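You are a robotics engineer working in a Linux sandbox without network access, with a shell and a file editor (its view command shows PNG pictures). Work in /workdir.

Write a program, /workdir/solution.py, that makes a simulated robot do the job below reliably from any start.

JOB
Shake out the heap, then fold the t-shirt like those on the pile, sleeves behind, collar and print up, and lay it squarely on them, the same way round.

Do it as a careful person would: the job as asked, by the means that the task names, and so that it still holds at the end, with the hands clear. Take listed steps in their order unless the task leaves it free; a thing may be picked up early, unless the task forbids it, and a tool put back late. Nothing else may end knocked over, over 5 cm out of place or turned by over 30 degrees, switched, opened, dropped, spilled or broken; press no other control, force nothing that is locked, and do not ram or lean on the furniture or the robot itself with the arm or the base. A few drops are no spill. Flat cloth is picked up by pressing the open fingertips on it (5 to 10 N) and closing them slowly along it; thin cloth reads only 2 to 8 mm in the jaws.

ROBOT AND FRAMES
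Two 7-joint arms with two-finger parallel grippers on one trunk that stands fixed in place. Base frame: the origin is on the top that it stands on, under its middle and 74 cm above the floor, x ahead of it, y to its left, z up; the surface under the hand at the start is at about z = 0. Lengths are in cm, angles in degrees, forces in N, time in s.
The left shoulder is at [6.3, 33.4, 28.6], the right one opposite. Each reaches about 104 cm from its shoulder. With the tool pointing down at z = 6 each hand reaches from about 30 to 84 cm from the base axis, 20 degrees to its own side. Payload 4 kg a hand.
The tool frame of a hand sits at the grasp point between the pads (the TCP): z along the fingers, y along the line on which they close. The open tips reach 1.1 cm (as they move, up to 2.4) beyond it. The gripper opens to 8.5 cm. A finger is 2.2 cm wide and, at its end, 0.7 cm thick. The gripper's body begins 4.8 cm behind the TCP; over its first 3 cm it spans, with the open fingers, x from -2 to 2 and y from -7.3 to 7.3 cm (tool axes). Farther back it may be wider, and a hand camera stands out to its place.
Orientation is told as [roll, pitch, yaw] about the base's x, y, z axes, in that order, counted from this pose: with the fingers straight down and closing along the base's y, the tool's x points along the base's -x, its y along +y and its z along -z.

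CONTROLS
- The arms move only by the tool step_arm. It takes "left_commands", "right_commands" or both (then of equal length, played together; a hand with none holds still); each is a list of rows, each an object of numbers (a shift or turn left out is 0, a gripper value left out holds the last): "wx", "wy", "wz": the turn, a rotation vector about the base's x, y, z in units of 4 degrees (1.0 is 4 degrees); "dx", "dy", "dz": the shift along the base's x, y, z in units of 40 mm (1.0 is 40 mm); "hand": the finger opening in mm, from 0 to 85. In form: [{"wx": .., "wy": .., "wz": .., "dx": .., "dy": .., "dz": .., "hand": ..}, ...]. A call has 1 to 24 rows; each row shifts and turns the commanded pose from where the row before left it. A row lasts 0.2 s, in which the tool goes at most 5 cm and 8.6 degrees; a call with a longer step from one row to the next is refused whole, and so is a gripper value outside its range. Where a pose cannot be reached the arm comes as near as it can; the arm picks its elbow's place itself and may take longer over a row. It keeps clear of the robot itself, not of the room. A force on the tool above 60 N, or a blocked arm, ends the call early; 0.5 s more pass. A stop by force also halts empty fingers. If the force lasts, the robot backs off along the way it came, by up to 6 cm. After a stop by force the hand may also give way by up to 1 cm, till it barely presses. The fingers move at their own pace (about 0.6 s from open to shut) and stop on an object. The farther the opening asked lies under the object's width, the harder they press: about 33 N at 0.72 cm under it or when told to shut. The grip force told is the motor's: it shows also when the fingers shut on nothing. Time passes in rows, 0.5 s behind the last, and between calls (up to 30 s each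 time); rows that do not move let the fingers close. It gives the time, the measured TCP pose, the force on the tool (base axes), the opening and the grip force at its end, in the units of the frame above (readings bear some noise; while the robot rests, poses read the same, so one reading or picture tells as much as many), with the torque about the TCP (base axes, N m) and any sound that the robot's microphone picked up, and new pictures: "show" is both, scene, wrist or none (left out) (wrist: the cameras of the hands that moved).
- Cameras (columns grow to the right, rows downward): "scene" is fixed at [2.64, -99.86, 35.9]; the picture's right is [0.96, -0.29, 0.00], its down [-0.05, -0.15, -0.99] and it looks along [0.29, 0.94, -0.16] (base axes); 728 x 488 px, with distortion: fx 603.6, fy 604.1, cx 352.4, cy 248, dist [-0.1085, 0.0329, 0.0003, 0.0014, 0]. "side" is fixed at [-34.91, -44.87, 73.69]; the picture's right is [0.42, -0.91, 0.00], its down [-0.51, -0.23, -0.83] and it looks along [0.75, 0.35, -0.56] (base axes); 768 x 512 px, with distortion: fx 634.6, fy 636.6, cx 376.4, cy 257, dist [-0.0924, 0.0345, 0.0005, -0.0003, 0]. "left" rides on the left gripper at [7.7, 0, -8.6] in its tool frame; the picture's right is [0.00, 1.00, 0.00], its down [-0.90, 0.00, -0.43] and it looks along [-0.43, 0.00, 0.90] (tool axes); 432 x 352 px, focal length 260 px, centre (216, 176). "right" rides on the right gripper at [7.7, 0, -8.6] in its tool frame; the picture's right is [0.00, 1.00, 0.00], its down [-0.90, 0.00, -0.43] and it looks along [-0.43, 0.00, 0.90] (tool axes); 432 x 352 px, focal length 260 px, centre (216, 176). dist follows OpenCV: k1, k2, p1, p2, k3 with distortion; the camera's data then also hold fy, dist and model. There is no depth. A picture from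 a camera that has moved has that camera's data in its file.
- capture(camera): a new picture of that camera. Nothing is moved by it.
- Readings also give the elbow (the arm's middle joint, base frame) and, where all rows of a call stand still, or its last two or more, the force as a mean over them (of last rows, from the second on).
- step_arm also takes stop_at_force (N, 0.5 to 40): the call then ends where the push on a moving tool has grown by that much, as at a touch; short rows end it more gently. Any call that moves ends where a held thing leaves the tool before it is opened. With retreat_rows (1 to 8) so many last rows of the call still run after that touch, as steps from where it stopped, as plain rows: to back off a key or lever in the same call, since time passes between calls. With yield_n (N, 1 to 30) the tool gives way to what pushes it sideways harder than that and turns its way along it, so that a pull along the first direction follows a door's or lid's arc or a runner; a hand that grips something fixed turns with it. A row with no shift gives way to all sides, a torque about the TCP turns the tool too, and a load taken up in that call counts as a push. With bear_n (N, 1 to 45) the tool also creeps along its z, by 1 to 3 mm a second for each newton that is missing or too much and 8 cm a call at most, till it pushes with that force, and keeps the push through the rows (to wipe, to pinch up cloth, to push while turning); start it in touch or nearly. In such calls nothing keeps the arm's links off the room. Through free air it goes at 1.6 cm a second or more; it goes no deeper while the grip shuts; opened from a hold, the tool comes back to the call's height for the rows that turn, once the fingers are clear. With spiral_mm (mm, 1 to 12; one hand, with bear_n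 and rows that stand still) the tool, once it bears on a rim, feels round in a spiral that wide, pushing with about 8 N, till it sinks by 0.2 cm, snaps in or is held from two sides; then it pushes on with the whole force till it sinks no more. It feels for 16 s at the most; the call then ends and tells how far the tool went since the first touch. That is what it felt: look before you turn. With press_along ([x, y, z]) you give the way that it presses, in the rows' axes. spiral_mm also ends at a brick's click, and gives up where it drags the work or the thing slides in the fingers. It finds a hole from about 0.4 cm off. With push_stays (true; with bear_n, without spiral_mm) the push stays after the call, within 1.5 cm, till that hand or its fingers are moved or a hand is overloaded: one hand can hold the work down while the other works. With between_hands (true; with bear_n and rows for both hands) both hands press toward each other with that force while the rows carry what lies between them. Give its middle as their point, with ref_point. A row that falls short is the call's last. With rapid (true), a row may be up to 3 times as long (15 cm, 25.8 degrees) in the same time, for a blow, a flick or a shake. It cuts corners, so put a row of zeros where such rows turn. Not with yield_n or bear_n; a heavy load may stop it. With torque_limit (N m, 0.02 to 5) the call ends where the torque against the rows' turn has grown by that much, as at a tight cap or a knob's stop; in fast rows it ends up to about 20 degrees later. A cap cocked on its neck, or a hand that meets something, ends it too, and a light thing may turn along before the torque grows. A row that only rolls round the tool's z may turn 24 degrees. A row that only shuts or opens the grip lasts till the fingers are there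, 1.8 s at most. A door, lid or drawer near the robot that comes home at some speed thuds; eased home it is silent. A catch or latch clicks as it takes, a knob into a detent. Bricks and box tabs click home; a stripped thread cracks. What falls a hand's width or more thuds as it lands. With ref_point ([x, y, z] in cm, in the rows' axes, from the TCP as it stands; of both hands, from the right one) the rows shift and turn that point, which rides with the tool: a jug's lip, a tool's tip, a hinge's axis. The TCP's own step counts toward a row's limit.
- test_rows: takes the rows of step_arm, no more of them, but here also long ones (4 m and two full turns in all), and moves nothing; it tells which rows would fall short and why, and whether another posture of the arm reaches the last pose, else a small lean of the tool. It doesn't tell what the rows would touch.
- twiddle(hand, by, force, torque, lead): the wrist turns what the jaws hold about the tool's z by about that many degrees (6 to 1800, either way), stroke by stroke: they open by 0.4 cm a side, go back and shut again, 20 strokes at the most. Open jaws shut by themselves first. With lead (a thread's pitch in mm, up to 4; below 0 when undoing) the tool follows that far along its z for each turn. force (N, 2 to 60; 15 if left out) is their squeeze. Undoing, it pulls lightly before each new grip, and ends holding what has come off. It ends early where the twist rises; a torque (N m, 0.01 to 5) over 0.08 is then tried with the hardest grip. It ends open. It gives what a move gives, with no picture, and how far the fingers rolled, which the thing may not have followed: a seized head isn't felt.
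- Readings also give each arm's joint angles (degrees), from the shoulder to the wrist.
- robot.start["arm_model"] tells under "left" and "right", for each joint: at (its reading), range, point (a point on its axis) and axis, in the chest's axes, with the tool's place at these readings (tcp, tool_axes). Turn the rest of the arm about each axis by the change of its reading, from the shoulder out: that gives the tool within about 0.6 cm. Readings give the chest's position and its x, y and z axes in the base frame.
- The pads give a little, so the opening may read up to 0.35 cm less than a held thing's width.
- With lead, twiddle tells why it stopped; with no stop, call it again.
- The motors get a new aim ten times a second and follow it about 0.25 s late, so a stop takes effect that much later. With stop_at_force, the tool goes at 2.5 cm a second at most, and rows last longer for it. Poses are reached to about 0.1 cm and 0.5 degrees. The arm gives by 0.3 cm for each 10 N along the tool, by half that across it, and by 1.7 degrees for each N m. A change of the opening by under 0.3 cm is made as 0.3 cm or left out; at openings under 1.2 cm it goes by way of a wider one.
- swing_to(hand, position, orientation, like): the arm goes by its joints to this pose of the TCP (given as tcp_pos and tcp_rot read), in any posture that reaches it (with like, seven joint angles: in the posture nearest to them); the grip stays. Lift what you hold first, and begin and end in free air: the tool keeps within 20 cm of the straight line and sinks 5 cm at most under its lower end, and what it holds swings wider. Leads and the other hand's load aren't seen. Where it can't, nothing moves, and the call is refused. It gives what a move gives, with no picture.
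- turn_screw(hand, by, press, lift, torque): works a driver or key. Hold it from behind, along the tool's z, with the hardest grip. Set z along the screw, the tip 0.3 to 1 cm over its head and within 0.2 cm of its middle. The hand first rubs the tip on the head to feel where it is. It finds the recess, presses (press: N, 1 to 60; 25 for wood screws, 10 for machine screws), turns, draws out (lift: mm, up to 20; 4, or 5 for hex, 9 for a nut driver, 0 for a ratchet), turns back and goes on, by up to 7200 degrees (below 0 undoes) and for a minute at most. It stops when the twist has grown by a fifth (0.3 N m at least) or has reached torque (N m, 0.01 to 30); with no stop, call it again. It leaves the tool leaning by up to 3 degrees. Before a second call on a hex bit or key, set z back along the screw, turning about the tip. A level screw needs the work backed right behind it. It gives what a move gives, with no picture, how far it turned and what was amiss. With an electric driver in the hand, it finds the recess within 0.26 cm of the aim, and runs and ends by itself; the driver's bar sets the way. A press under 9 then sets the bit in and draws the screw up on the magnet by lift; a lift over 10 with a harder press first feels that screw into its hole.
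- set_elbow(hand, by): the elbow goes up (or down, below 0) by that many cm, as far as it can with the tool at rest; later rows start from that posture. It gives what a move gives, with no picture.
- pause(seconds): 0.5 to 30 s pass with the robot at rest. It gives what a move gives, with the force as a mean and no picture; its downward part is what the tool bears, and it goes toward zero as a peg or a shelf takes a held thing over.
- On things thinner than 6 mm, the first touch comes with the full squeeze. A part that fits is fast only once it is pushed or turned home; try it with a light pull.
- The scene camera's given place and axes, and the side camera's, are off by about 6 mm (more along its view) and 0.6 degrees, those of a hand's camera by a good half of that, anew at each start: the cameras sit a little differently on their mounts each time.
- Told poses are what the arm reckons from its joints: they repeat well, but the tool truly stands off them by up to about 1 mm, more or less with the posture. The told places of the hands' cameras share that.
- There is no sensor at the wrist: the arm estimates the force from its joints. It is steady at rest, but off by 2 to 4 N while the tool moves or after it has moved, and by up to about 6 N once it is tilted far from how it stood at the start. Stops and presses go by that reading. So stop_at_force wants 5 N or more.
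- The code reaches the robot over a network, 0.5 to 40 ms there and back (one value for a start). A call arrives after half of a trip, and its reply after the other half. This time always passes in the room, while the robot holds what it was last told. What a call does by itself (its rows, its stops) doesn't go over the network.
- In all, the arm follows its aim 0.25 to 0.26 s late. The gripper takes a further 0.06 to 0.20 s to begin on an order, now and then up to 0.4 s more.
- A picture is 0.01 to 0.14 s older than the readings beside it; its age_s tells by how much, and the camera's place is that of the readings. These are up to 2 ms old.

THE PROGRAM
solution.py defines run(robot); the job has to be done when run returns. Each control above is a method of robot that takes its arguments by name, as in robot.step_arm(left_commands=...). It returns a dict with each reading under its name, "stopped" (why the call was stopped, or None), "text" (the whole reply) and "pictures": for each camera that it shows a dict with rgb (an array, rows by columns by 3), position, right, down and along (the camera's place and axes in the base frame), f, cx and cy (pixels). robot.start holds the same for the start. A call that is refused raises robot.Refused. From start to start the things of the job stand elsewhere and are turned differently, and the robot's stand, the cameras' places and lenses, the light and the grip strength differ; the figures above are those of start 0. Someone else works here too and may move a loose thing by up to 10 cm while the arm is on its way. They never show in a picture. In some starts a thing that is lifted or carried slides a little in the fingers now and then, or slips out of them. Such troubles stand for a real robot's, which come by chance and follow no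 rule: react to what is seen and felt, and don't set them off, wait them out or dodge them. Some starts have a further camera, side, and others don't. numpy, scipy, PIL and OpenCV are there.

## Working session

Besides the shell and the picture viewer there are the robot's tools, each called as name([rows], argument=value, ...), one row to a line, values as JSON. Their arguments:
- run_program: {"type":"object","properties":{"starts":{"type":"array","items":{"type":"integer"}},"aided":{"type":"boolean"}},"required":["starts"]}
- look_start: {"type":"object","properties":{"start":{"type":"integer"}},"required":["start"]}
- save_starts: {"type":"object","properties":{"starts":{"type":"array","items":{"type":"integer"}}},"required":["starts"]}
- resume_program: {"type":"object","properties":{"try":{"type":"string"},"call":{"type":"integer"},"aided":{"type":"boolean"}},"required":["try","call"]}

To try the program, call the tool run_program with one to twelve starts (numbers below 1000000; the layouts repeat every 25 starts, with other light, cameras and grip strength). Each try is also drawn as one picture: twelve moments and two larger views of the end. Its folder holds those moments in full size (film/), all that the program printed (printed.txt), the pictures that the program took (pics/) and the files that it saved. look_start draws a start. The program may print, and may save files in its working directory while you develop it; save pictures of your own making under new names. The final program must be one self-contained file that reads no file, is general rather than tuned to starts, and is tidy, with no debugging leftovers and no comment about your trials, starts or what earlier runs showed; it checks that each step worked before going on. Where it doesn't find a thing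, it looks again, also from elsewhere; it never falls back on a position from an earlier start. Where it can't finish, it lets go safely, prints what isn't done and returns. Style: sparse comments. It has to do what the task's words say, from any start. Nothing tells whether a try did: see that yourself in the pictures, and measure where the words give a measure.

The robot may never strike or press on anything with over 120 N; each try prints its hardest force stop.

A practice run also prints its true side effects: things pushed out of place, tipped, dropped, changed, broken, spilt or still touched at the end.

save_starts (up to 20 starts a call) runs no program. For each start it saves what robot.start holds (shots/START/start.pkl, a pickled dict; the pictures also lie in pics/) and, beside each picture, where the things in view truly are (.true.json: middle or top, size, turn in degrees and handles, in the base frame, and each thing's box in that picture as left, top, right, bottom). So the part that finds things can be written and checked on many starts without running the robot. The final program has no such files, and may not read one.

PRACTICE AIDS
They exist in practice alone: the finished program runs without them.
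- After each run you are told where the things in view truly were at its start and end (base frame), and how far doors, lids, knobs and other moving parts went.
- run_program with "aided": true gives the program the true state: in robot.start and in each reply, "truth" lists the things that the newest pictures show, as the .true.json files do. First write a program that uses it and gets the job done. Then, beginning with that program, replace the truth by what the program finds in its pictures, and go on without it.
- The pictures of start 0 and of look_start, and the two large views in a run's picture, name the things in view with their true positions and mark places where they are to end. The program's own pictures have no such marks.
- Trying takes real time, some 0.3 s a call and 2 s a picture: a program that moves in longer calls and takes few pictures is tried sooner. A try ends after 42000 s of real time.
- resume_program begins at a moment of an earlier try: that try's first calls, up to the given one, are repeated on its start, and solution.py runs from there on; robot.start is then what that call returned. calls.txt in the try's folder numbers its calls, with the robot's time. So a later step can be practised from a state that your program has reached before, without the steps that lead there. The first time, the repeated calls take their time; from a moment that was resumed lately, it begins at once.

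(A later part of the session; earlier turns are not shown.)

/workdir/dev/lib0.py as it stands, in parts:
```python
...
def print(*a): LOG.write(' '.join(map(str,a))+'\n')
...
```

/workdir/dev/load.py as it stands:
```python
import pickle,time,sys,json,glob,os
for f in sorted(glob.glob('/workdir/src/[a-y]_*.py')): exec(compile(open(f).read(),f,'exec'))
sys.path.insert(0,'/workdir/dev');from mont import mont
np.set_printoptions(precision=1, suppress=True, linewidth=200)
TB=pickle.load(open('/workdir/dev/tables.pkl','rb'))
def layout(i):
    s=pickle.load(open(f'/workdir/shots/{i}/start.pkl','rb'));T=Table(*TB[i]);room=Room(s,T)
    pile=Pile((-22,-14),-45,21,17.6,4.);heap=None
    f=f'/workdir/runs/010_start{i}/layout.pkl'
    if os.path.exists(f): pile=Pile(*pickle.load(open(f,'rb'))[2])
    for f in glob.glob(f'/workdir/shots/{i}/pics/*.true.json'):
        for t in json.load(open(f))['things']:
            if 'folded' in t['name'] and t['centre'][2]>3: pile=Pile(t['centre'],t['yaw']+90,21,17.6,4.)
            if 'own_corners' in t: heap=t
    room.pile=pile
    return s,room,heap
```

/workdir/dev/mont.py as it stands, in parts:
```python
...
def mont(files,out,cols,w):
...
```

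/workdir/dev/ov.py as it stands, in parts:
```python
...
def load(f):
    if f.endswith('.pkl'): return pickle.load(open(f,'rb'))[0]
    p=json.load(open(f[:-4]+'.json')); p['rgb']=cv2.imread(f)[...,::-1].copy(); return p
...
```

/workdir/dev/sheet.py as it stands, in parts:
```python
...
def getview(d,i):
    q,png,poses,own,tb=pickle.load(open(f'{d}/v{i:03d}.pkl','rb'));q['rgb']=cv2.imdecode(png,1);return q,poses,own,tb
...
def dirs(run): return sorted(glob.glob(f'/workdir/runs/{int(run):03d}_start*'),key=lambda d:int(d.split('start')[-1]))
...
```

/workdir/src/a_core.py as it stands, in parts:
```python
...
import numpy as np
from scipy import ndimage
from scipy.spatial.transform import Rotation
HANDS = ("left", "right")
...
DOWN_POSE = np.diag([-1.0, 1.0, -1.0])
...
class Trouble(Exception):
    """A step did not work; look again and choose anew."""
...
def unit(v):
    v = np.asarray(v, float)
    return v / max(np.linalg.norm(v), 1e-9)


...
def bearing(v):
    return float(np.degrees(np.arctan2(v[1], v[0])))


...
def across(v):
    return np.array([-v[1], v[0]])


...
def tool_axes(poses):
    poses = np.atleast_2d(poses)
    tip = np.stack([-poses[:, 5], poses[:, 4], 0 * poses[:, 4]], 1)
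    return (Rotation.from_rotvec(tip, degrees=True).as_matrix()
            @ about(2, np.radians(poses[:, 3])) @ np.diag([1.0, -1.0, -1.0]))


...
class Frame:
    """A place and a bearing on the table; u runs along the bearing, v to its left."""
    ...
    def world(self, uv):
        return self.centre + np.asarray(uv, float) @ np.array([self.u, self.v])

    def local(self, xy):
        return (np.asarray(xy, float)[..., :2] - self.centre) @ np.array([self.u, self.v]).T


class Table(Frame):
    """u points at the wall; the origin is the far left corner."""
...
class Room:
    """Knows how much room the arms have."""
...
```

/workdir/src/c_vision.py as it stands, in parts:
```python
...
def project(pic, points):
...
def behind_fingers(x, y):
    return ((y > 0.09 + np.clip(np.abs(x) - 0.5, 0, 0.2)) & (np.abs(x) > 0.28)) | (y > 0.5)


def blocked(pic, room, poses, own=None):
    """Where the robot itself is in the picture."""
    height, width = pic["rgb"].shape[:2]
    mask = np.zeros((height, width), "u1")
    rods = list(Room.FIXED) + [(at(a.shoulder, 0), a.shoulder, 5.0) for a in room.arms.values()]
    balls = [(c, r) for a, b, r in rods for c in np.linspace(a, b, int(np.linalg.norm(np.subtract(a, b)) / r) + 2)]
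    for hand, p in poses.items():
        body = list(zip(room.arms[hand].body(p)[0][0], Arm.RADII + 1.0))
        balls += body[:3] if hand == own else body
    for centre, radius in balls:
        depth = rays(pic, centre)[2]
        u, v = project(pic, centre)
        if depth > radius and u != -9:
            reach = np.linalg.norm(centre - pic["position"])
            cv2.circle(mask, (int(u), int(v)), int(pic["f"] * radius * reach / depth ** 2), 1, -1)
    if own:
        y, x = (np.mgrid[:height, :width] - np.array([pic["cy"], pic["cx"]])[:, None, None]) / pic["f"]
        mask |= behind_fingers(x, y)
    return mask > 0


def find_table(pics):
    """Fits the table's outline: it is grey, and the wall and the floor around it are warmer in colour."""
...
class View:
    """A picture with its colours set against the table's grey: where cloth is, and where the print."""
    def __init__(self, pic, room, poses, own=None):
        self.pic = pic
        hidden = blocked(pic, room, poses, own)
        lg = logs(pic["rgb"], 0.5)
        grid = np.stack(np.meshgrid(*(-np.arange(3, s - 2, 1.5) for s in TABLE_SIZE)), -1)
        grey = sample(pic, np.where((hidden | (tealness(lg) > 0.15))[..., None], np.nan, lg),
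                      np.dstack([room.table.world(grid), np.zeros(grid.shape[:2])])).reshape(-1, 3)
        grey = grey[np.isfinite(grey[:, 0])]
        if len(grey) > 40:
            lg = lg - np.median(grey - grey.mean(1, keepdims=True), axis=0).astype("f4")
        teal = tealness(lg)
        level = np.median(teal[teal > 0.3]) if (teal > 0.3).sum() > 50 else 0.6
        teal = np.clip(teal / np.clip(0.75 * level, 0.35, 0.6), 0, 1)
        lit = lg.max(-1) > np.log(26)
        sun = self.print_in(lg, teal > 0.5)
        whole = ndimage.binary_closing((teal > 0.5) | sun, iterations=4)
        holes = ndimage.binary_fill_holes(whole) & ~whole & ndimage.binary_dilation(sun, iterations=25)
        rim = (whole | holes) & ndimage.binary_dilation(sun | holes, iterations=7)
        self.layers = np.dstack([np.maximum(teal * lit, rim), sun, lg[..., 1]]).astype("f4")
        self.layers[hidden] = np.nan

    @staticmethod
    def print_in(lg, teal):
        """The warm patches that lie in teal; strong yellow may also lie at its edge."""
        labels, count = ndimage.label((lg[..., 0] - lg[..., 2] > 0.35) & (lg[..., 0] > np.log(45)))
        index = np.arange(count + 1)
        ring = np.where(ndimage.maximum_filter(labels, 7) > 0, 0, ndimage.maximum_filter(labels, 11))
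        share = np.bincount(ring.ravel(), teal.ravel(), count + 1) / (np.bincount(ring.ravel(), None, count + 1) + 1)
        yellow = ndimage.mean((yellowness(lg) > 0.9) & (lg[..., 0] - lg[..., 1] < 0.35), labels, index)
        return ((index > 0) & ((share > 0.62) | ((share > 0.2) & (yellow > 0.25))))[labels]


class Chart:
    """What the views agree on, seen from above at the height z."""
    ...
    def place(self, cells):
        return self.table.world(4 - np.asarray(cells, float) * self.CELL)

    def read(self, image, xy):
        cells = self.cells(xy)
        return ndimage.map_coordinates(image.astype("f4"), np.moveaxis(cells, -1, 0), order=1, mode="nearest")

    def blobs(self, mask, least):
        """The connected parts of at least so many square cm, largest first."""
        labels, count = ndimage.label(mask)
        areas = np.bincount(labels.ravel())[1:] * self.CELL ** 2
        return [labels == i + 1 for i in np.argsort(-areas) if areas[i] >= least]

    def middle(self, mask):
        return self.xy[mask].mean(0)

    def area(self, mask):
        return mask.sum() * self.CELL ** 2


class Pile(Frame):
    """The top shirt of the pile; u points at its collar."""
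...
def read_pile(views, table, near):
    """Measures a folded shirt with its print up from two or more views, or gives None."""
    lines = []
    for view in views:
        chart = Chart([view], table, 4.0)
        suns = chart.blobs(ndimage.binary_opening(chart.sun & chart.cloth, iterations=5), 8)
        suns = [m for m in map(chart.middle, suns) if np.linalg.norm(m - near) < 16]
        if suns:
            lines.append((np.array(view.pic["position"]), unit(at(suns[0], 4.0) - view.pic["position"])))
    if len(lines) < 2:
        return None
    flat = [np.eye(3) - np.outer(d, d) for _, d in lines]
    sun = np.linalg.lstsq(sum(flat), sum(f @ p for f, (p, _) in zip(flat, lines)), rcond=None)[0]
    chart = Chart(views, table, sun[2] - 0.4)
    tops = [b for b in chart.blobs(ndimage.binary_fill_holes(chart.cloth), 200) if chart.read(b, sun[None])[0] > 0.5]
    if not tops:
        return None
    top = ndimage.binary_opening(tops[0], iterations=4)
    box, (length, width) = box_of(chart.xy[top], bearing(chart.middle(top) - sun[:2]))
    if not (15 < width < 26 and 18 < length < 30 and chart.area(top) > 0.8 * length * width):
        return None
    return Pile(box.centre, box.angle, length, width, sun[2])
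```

View /workdir/dev/a.png

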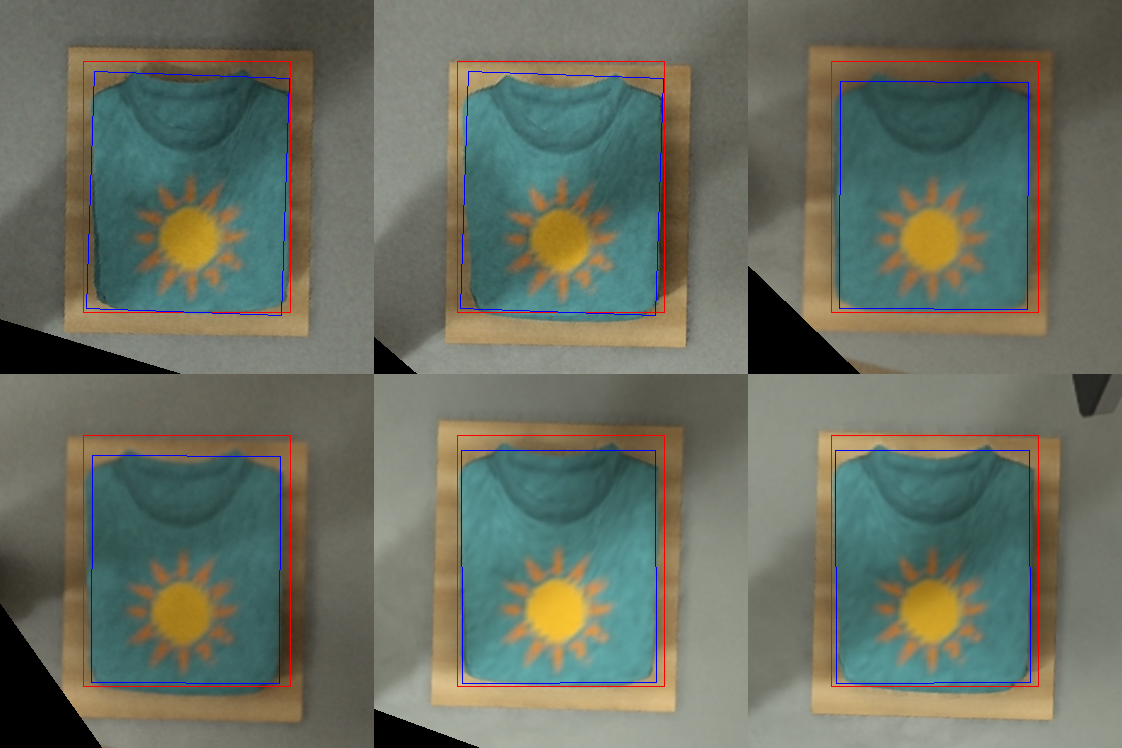

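```bash
cd /workdir; git mv 2>/dev/null; cat > src/cc_shape.py <<'E'


# ---------------------------------------------------------------- the shirt's outline

HALF_LENGTH, HALF_WIDTH = 21.7, 16.0
ARMPIT, SHOULDER, NECK = (4.1, 16.0), (18.1, 13.5), (21.7, 5.2)
PATTERN = [(-HALF_LENGTH, HALF_WIDTH), ARMPIT, (4.1, 21.0), (10.5, 24.5), SHOULDER, NECK, (19.8, 0.0)]


def mirrored(points):
    points = np.array(points, float)
    return np.vstack([points, points[::-1] * [1, -1]])


def along(points, step=1.0):
    points = np.array(points, float)
    knots = np.r_[0, np.cumsum(np.linalg.norm(np.diff(points, axis=0), axis=1))]
    t = np.linspace(0, knots[-1], int(knots[-1] / step) + 2)
    return np.stack([np.interp(t, knots, c) for c in points.T], 1)


class Shape:
    """A patch of cloth on a chart. Its outline runs counter-clockwise in steps of half a cm."""

    def __init__(self, chart, mask):
        self.chart, self.mask = chart, ndimage.binary_fill_holes(mask)
        self.centre, self.area = chart.middle(self.mask), chart.area(self.mask)
        self.sun = chart.sun & self.mask
        depth = ndimage.distance_transform_edt(self.mask) - ndimage.distance_transform_edt(~self.mask)
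        self.depth = ndimage.gaussian_filter((depth - 0.5 * np.sign(depth)) * chart.CELL, 1.0).astype("f4")
        rim = max(cv2.findContours(self.mask.astype("u1"), cv2.RETR_EXTERNAL, cv2.CHAIN_APPROX_NONE)[0], key=len)
        rim = ndimage.gaussian_filter1d(chart.place(rim[:, 0, ::-1]), 1.5, axis=0, mode="wrap")
        rim = rim if cv2.contourArea(rim.astype("f4"), True) > 0 else rim[::-1]
        self.outline = along(np.vstack([rim, rim[0]]), 0.5)[:-1]

    def inside(self, xy):
        """How far points lie inside the outline."""
        return self.chart.read(self.depth, np.atleast_2d(xy))

    def inset(self, point, direction, depth):
        """The place that lies so deep inside the edge which is met on going from the point in that direction."""
        line = point + np.arange(-5, 8, 0.1)[:, None] * direction
        within = self.inside(line) > 0
        edges = np.flatnonzero(within[:-1] & ~within[1:])
        if not len(edges):
            raise Trouble("the cloth has no edge where one is expected")
        return line[edges[np.abs(edges - 50).argmin()]] + (0.05 - depth) * direction

    def corners(self, least=40):
        """The places along the outline where it turns outward, and by how much."""
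        z = self.outline @ [1, 1j]
        turn = np.degrees(np.angle((np.roll(z, -7) - z) / (z - np.roll(z, 7))))
        peaks = np.flatnonzero((turn >= ndimage.maximum_filter1d(turn, 9, mode="wrap")) & (turn > least))
        return peaks, turn

    def stitching(self, edge):
        """How plainly a dark seam runs inside a stretch of the outline."""
        inward = across(unit(edge[-1] - edge[0]))
        points = edge[:, None] + np.arange(0.5, 3.6, 0.125)[:, None] * inward
        best = 0.0
        for layer in self.chart.layers:
            shade = self.chart.read(layer[..., 2], points)
            dips = np.minimum(shade[:, :-10], shade[:, 10:]) - shade[:, 5:-5]
            dips = dips[np.isfinite(dips).all(1)]
            if len(dips) > len(edge) / 3:
                dips = ndimage.maximum_filter1d(ndimage.uniform_filter1d(dips, 7, axis=0), 3, axis=1)
                best = max(best, np.percentile(dips, 30, axis=0).max())
        return best

    def hems(self):
        """Edges that may be the hem, the likeliest first: a cost, and a frame on the edge whose u points inward."""
        peaks, turn = self.corners()
        found = []
        for i, j in itertools.permutations(peaks, 2):
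            edge = np.roll(self.outline, -i, axis=0)[:(j - i) % len(self.outline) + 1]
            width = np.linalg.norm(edge[-1] - edge[0])
            if not (25 < width < 35 and len(edge) < 2.5 * width):
                continue
            frame = Frame((edge[0] + edge[-1]) / 2, bearing(edge[-1] - edge[0]) + 90)
            bow = np.abs(frame.local(edge)[:, 0]).max()
            seam = self.stitching(edge[4:-4])
            cost = (abs(width - 31) / 3 + bow / 2 + (abs(turn[i] - 85) + abs(turn[j] - 85)) / 70
                    + 4 * max(0, 1 - seam / 0.03))
            found.append((cost, frame, width, seam))
        return sorted(found, key=lambda f: f[0])

    def tip(self, index, depth=2.3):
        """A place to pinch just inside a corner."""
        corner = self.outline[index]
        near = self.chart.xy[self.mask]
        return corner + depth * unit(near[np.linalg.norm(near - corner, axis=1) < 4].mean(0) - corner)

    def fit(self, frame, points):
        """Moves the frame till the points (u, v) lie on the outline; also gives how far inside each then lies."""
        def placed(x):
            return Frame(frame.world(x[:2]), frame.angle + 3 * x[2])

        x = np.zeros(3)
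        for scale in (2.0, 0.4):
            x = optimize.least_squares(lambda x: self.inside(placed(x + 0).world(points)), x, loss="cauchy", f_scale=scale,
                                       jac=lambda x: np.stack([(self.inside(placed(x + d).world(points))
                                                                - self.inside(placed(x - d).world(points))) / 0.2
                                                               for d in 0.1 * np.eye(3)], 1), max_nfev=25).x
        return placed(x), self.inside(placed(x).world(points))

    def beyond(self, frame, polygon):
        """How far the cloth sticks out of a polygon (u, v)."""
        polygon = np.array(polygon, "f4")
        return max(-cv2.pointPolygonTest(polygon, (float(u), float(v)), True) for u, v in frame.local(self.outline))
E
sed -i 's/^from scipy import ndimage/from scipy import ndimage, optimize/' src/a_core.py
cat > dev/views.py <<'E'
exec(open('/workdir/dev/sheet.py').read().split("if __name__")[0])
_ST={}
def view(d,i):
    q,poses,own,tb=getview(d,i);n=int(d.split('start')[-1].split('_')[0])%25
    if n not in _ST: _ST[n]=pickle.load(open(f'/workdir/shots/{n}/start.pkl','rb'))
    T=Table(*tb);return View(q,Room(_ST[n],T),poses,own),T
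def shape_of(d,tag,z=0.4):
    i,t,c=pickle.load(open(f'{d}/look_{tag}.pkl','rb'));v,T=view(d,i);ch=Chart([v],T,z)
    b=min(ch.blobs(ch.cloth,100),key=lambda b:np.linalg.norm(ch.middle(b)-c));return Shape(ch,b),t,v
E
cat > dev/t.py <<'E'
exec(open('/workdir/dev/views.py').read())
BODY=np.vstack([along([(-21.7,-14),(-21.7,14)]),mirrored(along([(-20,16),(2,16)])),mirrored(along([SHOULDER,NECK,(19.8,0)]))])
for run in (12,13):
  for d in dirs(run):
    for tag in '12':
        if not os.path.exists(f'{d}/look_{tag}.pkl'): continue
        t0=time.time();s,t,v=shape_of(d,tag);c=np.array(t['own_corners'])[:,:2];hs=s.hems()
        o=f"{run} {d[-3:]}:{tag} A{s.area:.0f} sun{s.chart.area(s.sun):.0f} "+' '.join(f"[{k:.1f} w{w:.1f} s{se:.3f} {'OK' if np.linalg.norm(f.centre-c[:2].mean(0))<3 else 'no'}]" for k,f,w,se in hs[:2])
        if tag=='2' and hs:
            f=hs[0][1];F,r=s.fit(Frame(f.world((21.7,0)),f.angle),BODY)
            o+=f" hem{np.median(r[:30]):.1f} side{np.median(r[30:78]):.1f} top{np.median(r[78:]):.1f} min{r.min():.1f} max{r.max():.1f} out{s.beyond(F,mirrored(PATTERN)):.1f} {F.local(np.vstack([c[:2],t['neck'][:2]])).ravel()}"
        print(o)
E
python3 dev/t.py
```

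```text
Traceback (most recent call last):
  File "/workdir/dev/t.py", line 2, in <module>
    BODY=np.vstack([along([(-21.7,-14),(-21.7,14)]),mirrored(along([(-20,16),(2,16)])),mirrored(along([SHOULDER,NECK,(19.8,0)]))])
                    ^^^^^
NameError: name 'along' is not defined
```

```bash
cd /workdir/src; mv f_hands.py g_hands.py; mv e_plan.py f_plan.py; mv d_look.py e_look.py; mv cc_shape.py d_shape.py; cd ..; python3 dev/t.py
```

```text
12 300:1 A922 sun6 [2.1 w31.0 s0.094 OK] [2.9 w25.1 s0.101 OK]
12 300:2 A1334 sun0 [4.4 w30.7 s0.000 OK] [7.3 w28.8 s0.000 no] hem-0.1 side0.2 top-1.2 min-1.8 max0.6 out1.0 [-19.9 -16.3 -20.9  14.8  19.8   0.7]
12 325:1 A920 sun6 [2.1 w30.8 s0.075 OK] [2.8 w26.2 s0.083 OK]
12 325:2 A1343 sun0 [4.6 w30.2 s0.000 OK] [7.3 w27.4 s0.000 no] hem-0.2 side0.2 top-1.7 min-2.4 max0.4 out1.3 [-21.  -14.5 -20.5  15.4  19.1   0.3]
12 375:1 A959 sun6 [2.0 w31.7 s0.109 OK] [2.8 w25.7 s0.120 OK]
12 375:2 A1273 sun0 [4.6 w31.0 s0.000 OK] [6.7 w34.3 s0.000 no] hem-0.1 side0.1 top-3.0 min-3.7 max1.6 out2.4 [-22.2 -15.2 -21.4  15.4  16.9  -0.5]
12 400:1 A886 sun6 [2.2 w30.0 s0.068 OK]
12 400:2 A1288 sun0 [1.3 w30.1 s0.025 OK] [6.3 w33.5 s0.000 no] hem-0.1 side-0.2 top-2.7 min-3.0 max0.4 out2.1 [-21.6 -16.1 -21.3  13.7  18.3   0.3]
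12 450:1 A954 sun6 [2.4 w31.1 s0.097 OK] [3.0 w25.7 s0.120 no]
12 450:2 A1346 sun0 [3.8 w30.6 s0.008 OK] [7.6 w29.4 s0.005 no] hem-0.2 side0.3 top-2.1 min-2.4 max1.5 out2.6 [-20.4 -16.8 -19.8  12.5  18.6  -0.7]
12 475:1 A944 sun4 [2.7 w31.6 s0.093 OK] [3.1 w25.1 s0.123 OK]
12 475:2 A1272 sun0 [5.1 w30.4 s0.000 OK] [6.2 w30.3 s0.000 no] hem-0.1 side0.1 top-2.8 min-3.8 max1.1 out2.2 [-21.6 -15.6 -21.9  14.   17.    1.1]
12 525:1 A954 sun4 [2.3 w25.8 s0.095 OK] [2.4 w30.7 s0.088 OK]
12 525:2 A1364 sun0 [4.6 w30.7 s0.001 OK] [8.0 w26.3 s0.000 no] hem-0.1 side0.1 top-0.7 min-1.7 max0.5 out0.7 [-20.4 -16.3 -21.2  14.8  20.3   0.4]
12 550:1 A1002 sun5 [2.6 w25.3 s0.128 OK] [2.9 w30.9 s0.106 OK]
12 550:2 A1337 sun0 [4.8 w30.5 s0.000 OK] [6.5 w32.8 s0.000 no] hem-0.1 side0.3 top-2.3 min-3.5 max2.5 out2.5 [-20.4 -16.6 -20.1  12.7  18.1  -2.2]
13 300:1 A937 sun6 [2.0 w30.8 s0.091 OK] [7.8 w27.8 s0.000 no]
13 300:2 A1404 sun0 [0.9 w31.6 s0.098 OK] [8.0 w25.9 s0.000 no] hem0.1 side0.1 top0.1 min-2.6 max1.1 out1.0 [-21.5 -15.9 -21.5  16.6  20.5   0.6]
13 325:1 A948 sun6 [1.7 w30.4 s0.098 OK] [8.6 w27.6 s0.000 no]
13 325:2 A1380 sun0 [4.8 w31.2 s0.000 OK] [6.3 w29.9 s0.009 no] hem-0.1 side0.0 top-0.2 min-3.4 max0.7 out0.5 [-21.6 -16.2 -21.1  14.8  20.5   0.4]
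13 350:1 A927 sun4 [1.7 w30.0 s0.089 OK] [6.1 w30.2 s0.000 no]
13 350:2 A1401 sun0 [1.0 w30.5 s0.087 OK] [6.2 w30.9 s0.000 no] hem-0.0 side0.1 top-0.1 min-0.8 max0.8 out0.6 [-21.  -15.1 -21.5  15.1  20.4   0.3]
13 375:1 A974 sun6 [1.8 w31.8 s0.111 OK] [8.4 w27.5 s0.000 no]
13 375:2 A1389 sun0 [4.5 w31.0 s0.000 OK] [7.2 w27.1 s0.000 no] hem-0.1 side0.1 top-0.1 min-2.1 max0.8 out0.6 [-21.9 -15.8 -21.9  16.1  20.1   0.6]
13 400:1 A922 sun6 [1.9 w29.8 s0.107 OK] [9.0 w26.1 s0.000 no]
13 400:2 A1300 sun0 [5.9 w32.3 s0.000 no] [7.5 w26.8 s0.000 no] hem-0.2 side0.9 top-5.8 min-8.7 max10.3 out10.1 [  6.2 -28.  -21.7 -23.3  -1.7  15.9]
13 425:1 A954 sun6 [2.0 w30.4 s0.114 OK] [8.2 w27.1 s0.000 no]
13 425:2 A1408 sun0 [1.0 w31.4 s0.075 OK] [6.6 w30.6 s0.000 no] hem0.1 side0.1 top0.2 min-2.9 max1.2 out1.0 [-21.8 -16.  -20.7  14.8  20.7  -0.2]
13 450:1 A960 sun6 [2.1 w30.9 s0.092 OK] [9.5 w25.7 s0.000 no]
13 450:2 A1284 sun0 [2.2 w26.2 s0.046 OK] [3.6 w31.5 s0.027 OK] hem-0.1 side0.1 top-0.8 min-5.1 max0.6 out1.0 [-20.3 -15.5 -19.9  13.4  19.   -0.7]
13 475:1 A950 sun6 [1.6 w31.0 s0.096 OK] [9.0 w26.9 s0.000 no]
13 475:2 A1016 sun0 [1.2 w30.5 s0.084 OK] [6.1 w26.7 s0.000 no] hem-0.0 side0.2 top-11.0 min-12.0 max1.5 out5.6 [-21.7 -14.6 -21.3  15.3  -0.6   1.9]
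13 500:1 A947 sun5 [1.8 w30.3 s0.070 OK] [8.9 w26.8 s0.000 no]
13 500:2 A1455 sun0 [0.8 w31.6 s0.086 OK] [6.9 w32.1 s0.000 no] hem0.2 side0.1 top0.6 min-1.5 max1.4 out1.2 [-20.6 -15.1 -19.9  15.1  21.4   1.3]
13 525:1 A946 sun6 [1.7 w30.6 s0.095 OK] [8.9 w26.1 s0.000 no]
13 525:2 A1373 sun0 [4.6 w31.3 s0.000 OK] [6.8 w29.3 s0.000 no] hem-0.2 side0.0 top-0.3 min-2.7 max0.5 out0.6 [-21.7 -15.9 -21.8  15.5  20.5   0.4]
13 550:1 A977 sun6 [2.4 w30.8 s0.120 OK] [3.7 w25.0 s0.130 no]
13 550:2 A1384 sun0 [5.3 w31.8 s0.000 OK] [7.6 w26.6 s0.000 no] hem-0.1 side0.0 top-0.1 min-3.5 max0.8 out0.7 [-21.5 -15.5 -20.4  14.5  20.5   0.9]
13 575:1 A959 sun6 [1.7 w30.9 s0.086 OK] [8.6 w27.7 s0.000 no]
13 575:2 A1373 sun0 [4.3 w31.1 s0.000 OK] [7.5 w26.5 s0.000 no] hem-0.1 side0.0 top-0.3 min-2.4 max0.5 out0.6 [-21.3 -15.3 -21.1  16.7  20.8   0.6]
```

```bash
cd /workdir; cat > dev/t.py <<'E'
exec(open('/workdir/dev/views.py').read())
ims=[]
for run,n,tag in [(13,300,'1'),(13,300,'2'),(13,325,'2'),(13,575,'2'),(12,375,'2'),(12,300,'2'),(13,400,'2'),(13,450,'2')]:
    d=f'/workdir/runs/{run:03d}_start{n}';s,t,v=shape_of(d,tag);c=np.array([42,0]);im=top(v.pic,c,29,6.2)
    px=lambda P:((29-(np.atleast_2d(P)-c)[:,::-1])*6.2).astype('i4')
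    cv2.polylines(im,[px(s.outline)],True,(0,0,255),1)
    pk,turn=s.corners()
    for i in pk: cv2.putText(im,f'{turn[i]:.0f}',tuple(map(int,px(s.outline[i])[0])),0,.4,(255,0,0),1)
    ims.append(im)
mont(ims,'/workdir/dev/a.png',4,ims[0].shape[1])
E
python3 dev/t.py
```

```text
(no output)
```

View /workdir/dev/a.png

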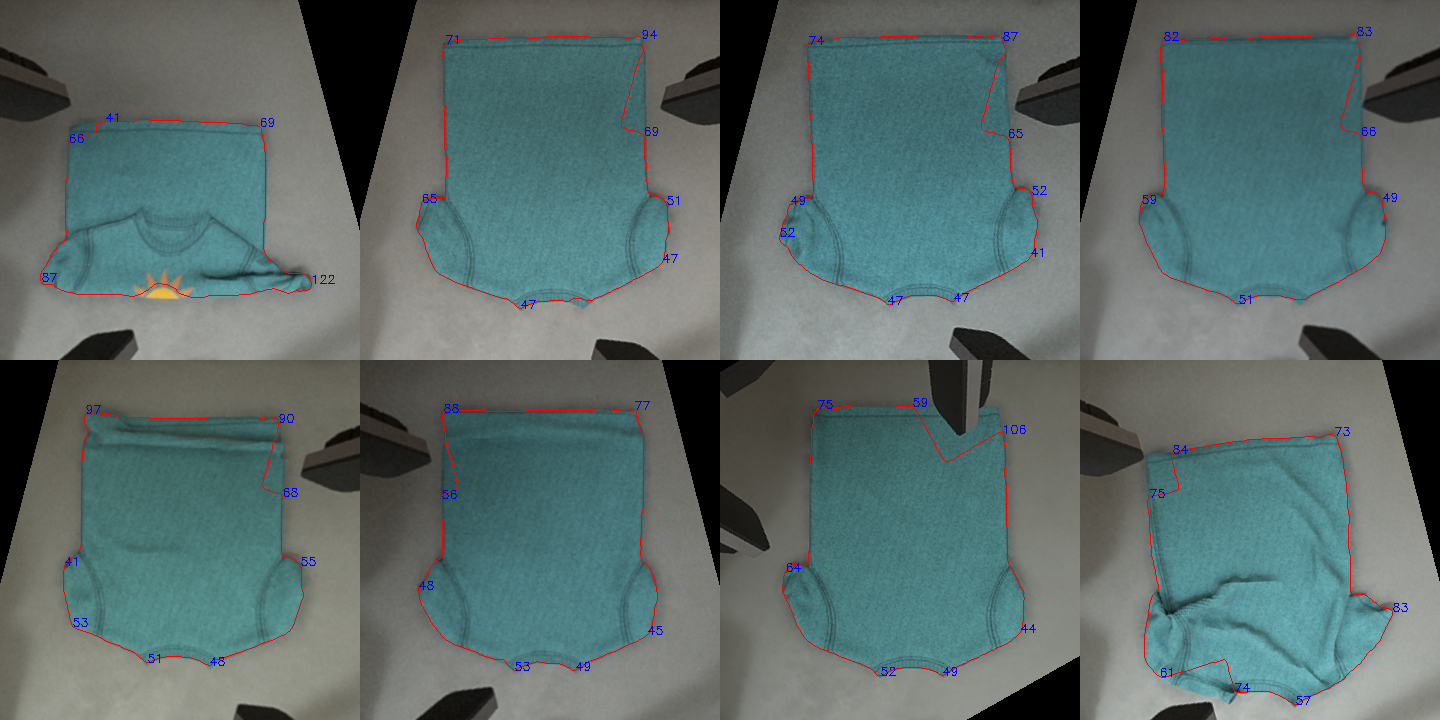

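```bash
cd /workdir; cat > dev/t.py <<'E'
exec(open('/workdir/dev/views.py').read())
ims=[]
for run,n,tag in [(13,300,'1'),(13,400,'2'),(13,475,'1')]:
    d=f'/workdir/runs/{run:03d}_start{n}';s,t,v=shape_of(d,tag);im=v.pic['rgb'][...,::-1].copy()
    im[np.nan_to_num(v.layers[...,1])>.5]=(255,0,255)
    for x in range(0,432,26): cv2.line(im,(216+(x-208),345),(216+(x-208),351),(0,0,255))
    for y in range(176,352,26): cv2.line(im,(0,y),(431,y),(0,0,255))
    ims.append(im)
    if tag=='1':
        u,w=project(v.pic,np.array([[[24.5,0,1]]]));u,w=int(u[0,0]),int(w[0,0]);p=v.pic['rgb'][w-25:w+25,u-25:u+25].reshape(-1,3).astype(int);print(p[np.argsort(p[:,2]-p[:,0])[:200:40]])
mont(ims,'/workdir/dev/a.png',3,ims[0].shape[1])
E
python3 dev/t.py
```

```text
[[236 185  57]
 [231 184  63]
 [230 189  84]
 [222 187  95]
 [214 184 104]]
[[255 214  82]
 [255 221  92]
 [251 211  96]
 [254 216 114]
 [205 135  79]]
```

View /workdir/dev/a.png

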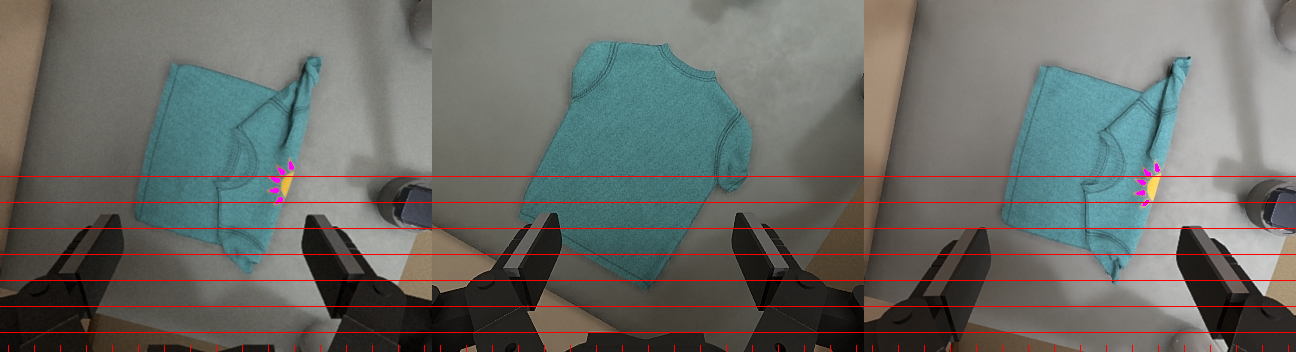

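```bash
cd /workdir; python3 - <<'E'
p='src/c_vision.py';s=open(p).read()
s=s.replace('''    if own:
        y, x = (np.mgrid[:height, :width] - np.array([pic["cy"], pic["cx"]])[:, None, None]) / pic["f"]
        mask |= behind_fingers(x, y)
''','''    if own:
        y, x = (np.mgrid[:height, :width] - np.array([pic["cy"], pic["cx"]])[:, None, None]) / pic["f"]
        bright = pic["rgb"].max(-1)
        dark = ndimage.binary_opening(bright < 0.62 * np.median(bright), iterations=2, border_value=1)
        mask |= ndimage.binary_dilation(dark & behind_fingers(x * 1.1, y + 0.06), iterations=7)
''')
s=s.replace('''    return ((y > 0.09 + np.clip(np.abs(x) - 0.5, 0, 0.2)) & (np.abs(x) > 0.28)) | (y > 0.5)''','''    return ((y > 0.1 + np.clip(np.abs(x) - 0.5, 0, 0.2)) & (np.abs(x) > 0.29)) | (y > 0.52)''')
s=s.replace('''        self.layers[hidden] = np.nan
''','''        self.layers[hidden & (self.layers[..., 0] < 0.7)] = np.nan
''')
s=s.replace('''        return ((index > 0) & ((share > 0.62) | ((share > 0.2) & (yellow > 0.25))))[labels]''','''        within = (index > 0) & (share > 0.62)
        beside = np.isin(index, labels[ndimage.binary_dilation(within[labels], iterations=6)])
        return (within | ((index > 0) & (yellow > 0.25) & (beside | (share > 0.2))))[labels]''')
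s=s.replace('''    return Pile(box.centre, box.angle, length, width, sun[2])''','''    # The box misses the rounded sides and the points of the collar.
    return Pile(box.world([0.45, 0]), box.angle, length + 1.1, width + 0.8, sun[2] + 0.5)''')
open(p,'w').write(s)
p='src/d_shape.py';s=open(p).read()
s=s.replace("np.arange(0.5, 3.6, 0.125)","np.arange(0.25, 3.5, 0.125)")
open(p,'w').write(s)
E
python3 - <<'E'
exec(open('/workdir/dev/views.py').read())
for n in range(0,27,3):
    s=pickle.load(open(f'/workdir/shots/{n}/start.pkl','rb'))
    for h in HANDS:
        R=Rotation.from_euler('xyz',s[h+'_tcp_rot'],degrees=True).as_matrix()@DOWN_POSE;p=s['pictures'][h]
        print(n,h,np.round(R.T@(np.array(p['position'])-s[h+'_tcp_pos']),2).tolist(),np.round(R.T@p['along'],3).tolist(),p['f'],p['rgb'].shape)
E
cat > dev/t.py <<'E'
exec(open('/workdir/dev/views.py').read())
ims=[]
for run,n,tag in [(13,300,'1'),(13,475,'1'),(13,325,'2'),(13,575,'2'),(12,375,'2'),(12,300,'2'),(13,400,'2'),(13,450,'2')]:
    d=f'/workdir/runs/{run:03d}_start{n}';s,t,v=shape_of(d,tag);c=np.array([42,0]);im=top(v.pic,c,29,5)
    px=lambda P:((29-(np.atleast_2d(P)-c)[:,::-1])*5).astype('i4')
    hid=np.isnan(top(dict(v.pic,rgb=v.layers),c,29,5).astype('f4')[...,0]);g=np.arange(29,-29,-1/5);P=Frame(c,0).world(np.stack(np.meshgrid(g,g,indexing='ij'),-1));hid=s.chart.read(s.chart.count,P)<.5;im[hid,2]=160
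    cv2.polylines(im,[px(s.outline)],True,(0,0,255),1)
    pk,turn=s.corners()
    for i in pk: cv2.putText(im,f'{turn[i]:.0f}',tuple(map(int,px(s.outline[i])[0])),0,.4,(255,0,0),1)
    ims.append(im);print([(round(k,1),round(w,1),round(float(se),3)) for k,f,w,se in s.hems()],s.chart.area(s.sun))
mont(ims,'/workdir/dev/a.png',4,ims[0].shape[1])
E
python3 dev/t.py | sed 's/np.float64//g'
```

```text
0 left [7.59, -0.0, -8.6] [-0.43, -0.001, 0.903] 260.2 (352, 432, 3)
0 right [7.65, -0.0, -8.71] [-0.431, -0.001, 0.902] 260.2 (352, 432, 3)
3 left [7.76, 0.07, -8.59] [-0.43, 0.001, 0.903] 260.2 (352, 432, 3)
3 right [7.73, 0.04, -8.76] [-0.431, 0.0, 0.902] 260.2 (352, 432, 3)
6 left [7.6, 0.04, -8.57] [-0.431, 0.0, 0.902] 260.2 (352, 432, 3)
6 right [7.65, 0.06, -8.7] [-0.432, 0.0, 0.902] 260.2 (352, 432, 3)
9 left [7.69, -0.12, -8.56] [-0.43, -0.001, 0.903] 260.2 (352, 432, 3)
9 right [7.67, -0.0, -8.71] [-0.429, -0.001, 0.903] 260.2 (352, 432, 3)
12 left [7.76, -0.03, -8.61] [-0.43, 0.0, 0.903] 260.2 (352, 432, 3)
12 right [7.69, -0.03, -8.69] [-0.43, 0.0, 0.903] 260.2 (352, 432, 3)
15 left [7.58, 0.06, -8.61] [-0.431, -0.0, 0.903] 260.2 (352, 432, 3)
15 right [7.67, 0.05, -8.72] [-0.43, 0.0, 0.903] 260.2 (352, 432, 3)
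18 left [7.6, -0.04, -8.57] [-0.43, -0.001, 0.903] 260.2 (352, 432, 3)
18 right [7.68, 0.01, -8.7] [-0.431, -0.001, 0.902] 260.2 (352, 432, 3)
21 left [7.72, -0.07, -8.59] [-0.43, -0.001, 0.903] 260.2 (352, 432, 3)
21 right [7.65, -0.03, -8.72] [-0.43, -0.002, 0.903] 260.2 (352, 432, 3)
24 left [7.64, -0.1, -8.59] [-0.432, -0.0, 0.902] 260.2 (352, 432, 3)
24 right [7.62, -0.03, -8.69] [-0.432, -0.001, 0.902] 260.2 (352, 432, 3)
[((1.3), (30.6), 0.097), ((7.6), (25.0), 0.0), ((9.1), (26.3), 0.0)] 13.0
[((1.3), (30.5), 0.106), ((8.1), (26.1), 0.0), ((8.9), (26.9), 0.0)] 5.875
[((4.7), (31.1), 0.0), ((6.2), (29.9), 0.009), ((6.9), (31.4), 0.0), ((7.7), (25.6), 0.0), ((8.0), (26.1), 0.0)] 0.0
[((4.4), (31.2), 0.0), ((7.1), (27.3), 0.0), ((7.6), (26.1), 0.0), ((9.1), (30.3), 0.0), ((9.2), (28.6), 0.0)] 0.0
[((4.6), (30.7), 0.0), ((6.8), (34.4), 0.0), ((9.6), (29.3), 0.0), ((9.6), (28.4), 0.0)] 0.0
[((4.4), (30.7), 0.0), ((6.8), (29.1), 0.0), ((8.4), (28.6), 0.0)] 0.0
[((5.8), (28.2), 0.013), ((7.5), (26.8), 0.0), ((8.8), (30.3), 0.0)] 0.0
[((0.9), (30.5), 0.036), ((7.4), (29.6), 0.0), ((7.7), (30.4), 0.0)] 0.0
```

View /workdir/dev/a.png

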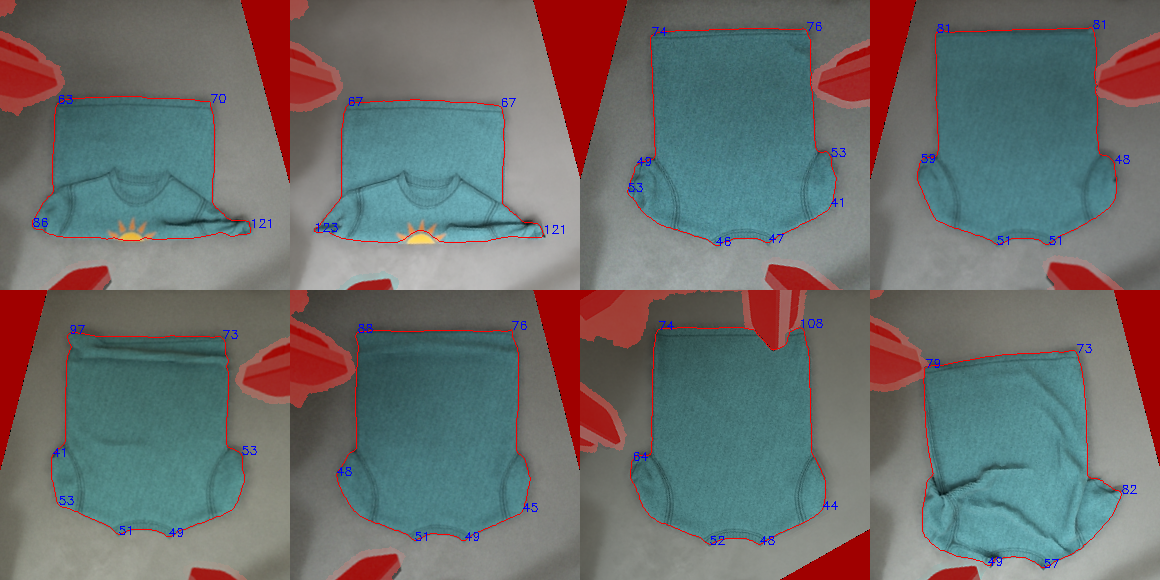

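```bash
cd /workdir; cat > dev/t.py <<'E'
exec(open('/workdir/dev/views.py').read())
for d in dirs(13)+dirs(14):
  for tag in ('1','h0'):
    if not os.path.exists(f'{d}/look_{tag}.pkl'): continue
    i=pickle.load(open(f'{d}/look_{tag}.pkl','rb'))[0];q,poses,own,tb=getview(d,i);R=tool_axes(poses[own])[0]
    b=q['rgb'].max(-1);dark=ndimage.binary_opening(b<.55*np.median(b),iterations=2);dark[:190]=0
    o=[]
    for sl,sg in ((slice(60,150),1),(slice(280,370),-1)):
        y,x=np.nonzero(dark[:300,sl]);k=(sg*x-y).argmax() if len(x) else None;o+=[x[k]+sl.start,y[k]] if len(x) else []
    print(d[-3:],own,np.round(R.T@(np.array(q['position'])-poses[own][:3]),2).tolist(),np.round(R.T@q['along'],3).tolist(),q['f'],np.array(o),[k for k in q if k not in('rgb','position','right','down','along','f','cx','cy')])
E
python3 dev/t.py | sed 's/np.float64//g' | cut -c1-150
```

```text
300 left [7.62, 0.08, -8.62] [-0.43, -0.0, 0.903] 260.2 [117 214 309 215] ['age_s']
325 left [7.66, 0.05, -8.59] [-0.43, 0.0, 0.903] 260.2 [119 224 316 226] ['age_s']
350 left [7.74, 0.08, -8.59] [-0.43, 0.001, 0.903] 260.2 [129 217 319 218] ['age_s']
375 left [7.72, -0.01, -8.58] [-0.43, 0.001, 0.903] 260.2 [119 221 320 222] ['age_s']
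400 left [7.73, 0.07, -8.59] [-0.43, 0.0, 0.903] 260.2 [123 213 306 213] ['age_s']
425 left [7.57, -0.02, -8.61] [-0.429, 0.001, 0.903] 260.2 [119 223 308 223] ['age_s']
450 left [7.73, -0.05, -8.58] [-0.429, 0.001, 0.903] 260.2 [112 220 319 219] ['age_s']
475 left [7.62, 0.07, -8.6] [-0.431, 0.0, 0.902] 260.2 [119 227 320 226] ['age_s']
500 left [7.78, -0.02, -8.56] [-0.431, -0.001, 0.902] 260.2 [118 228 310 229] ['age_s']
525 left [7.74, 0.03, -8.58] [-0.43, -0.0, 0.903] 260.2 [121 216 315 216] ['age_s']
550 left [7.59, 0.03, -8.59] [-0.43, -0.001, 0.903] 260.2 [105 224 318 224] ['age_s']
575 left [7.74, -0.0, -8.59] [-0.431, -0.0, 0.902] 260.2 [119 216 318 218] ['age_s']
112 right [7.75, 0.01, -8.72] [-0.43, 0.001, 0.903] 260.2 [119 221 313 221] ['age_s']
113 left [7.69, 0.07, -8.59] [-0.431, 0.001, 0.902] 260.2 [124 221 317 221] ['age_s']
114 left [7.59, -0.02, -8.62] [-0.43, 0.0, 0.903] 260.2 [120 223 289 215] ['age_s']
115 left [7.65, 0.1, -8.61] [-0.431, 0.001, 0.903] 260.2 [123 222 280 220] ['age_s']
116 left [7.72, -0.04, -8.59] [-0.429, -0.0, 0.903] 260.2 [121 211 280 190] ['age_s']
117 left [7.57, 0.02, -8.59] [-0.43, 0.001, 0.903] 260.2 [112 217 297 190] ['age_s']
118 right [7.7, -0.03, -8.67] [-0.43, -0.001, 0.903] 260.2 [149 245 314 220] ['age_s']
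119 right [7.73, 0.05, -8.72] [-0.429, -0.0, 0.903] 260.2 [149 205 307 221] ['age_s']
120 right [7.67, -0.04, -8.74] [-0.43, 0.001, 0.903] 260.2 [149 191 329 225] ['age_s']
121 right [7.69, -0.01, -8.69] [-0.43, 0.0, 0.903] 260.2 [149 231 312 220] ['age_s']
122 right [7.69, -0.04, -8.72] [-0.43, -0.001, 0.903] 260.2 [148 201 312 220] ['age_s']
123 left [7.59, -0.03, -8.59] [-0.43, -0.001, 0.903] 260.2 [115 218 287 208] ['age_s']
```

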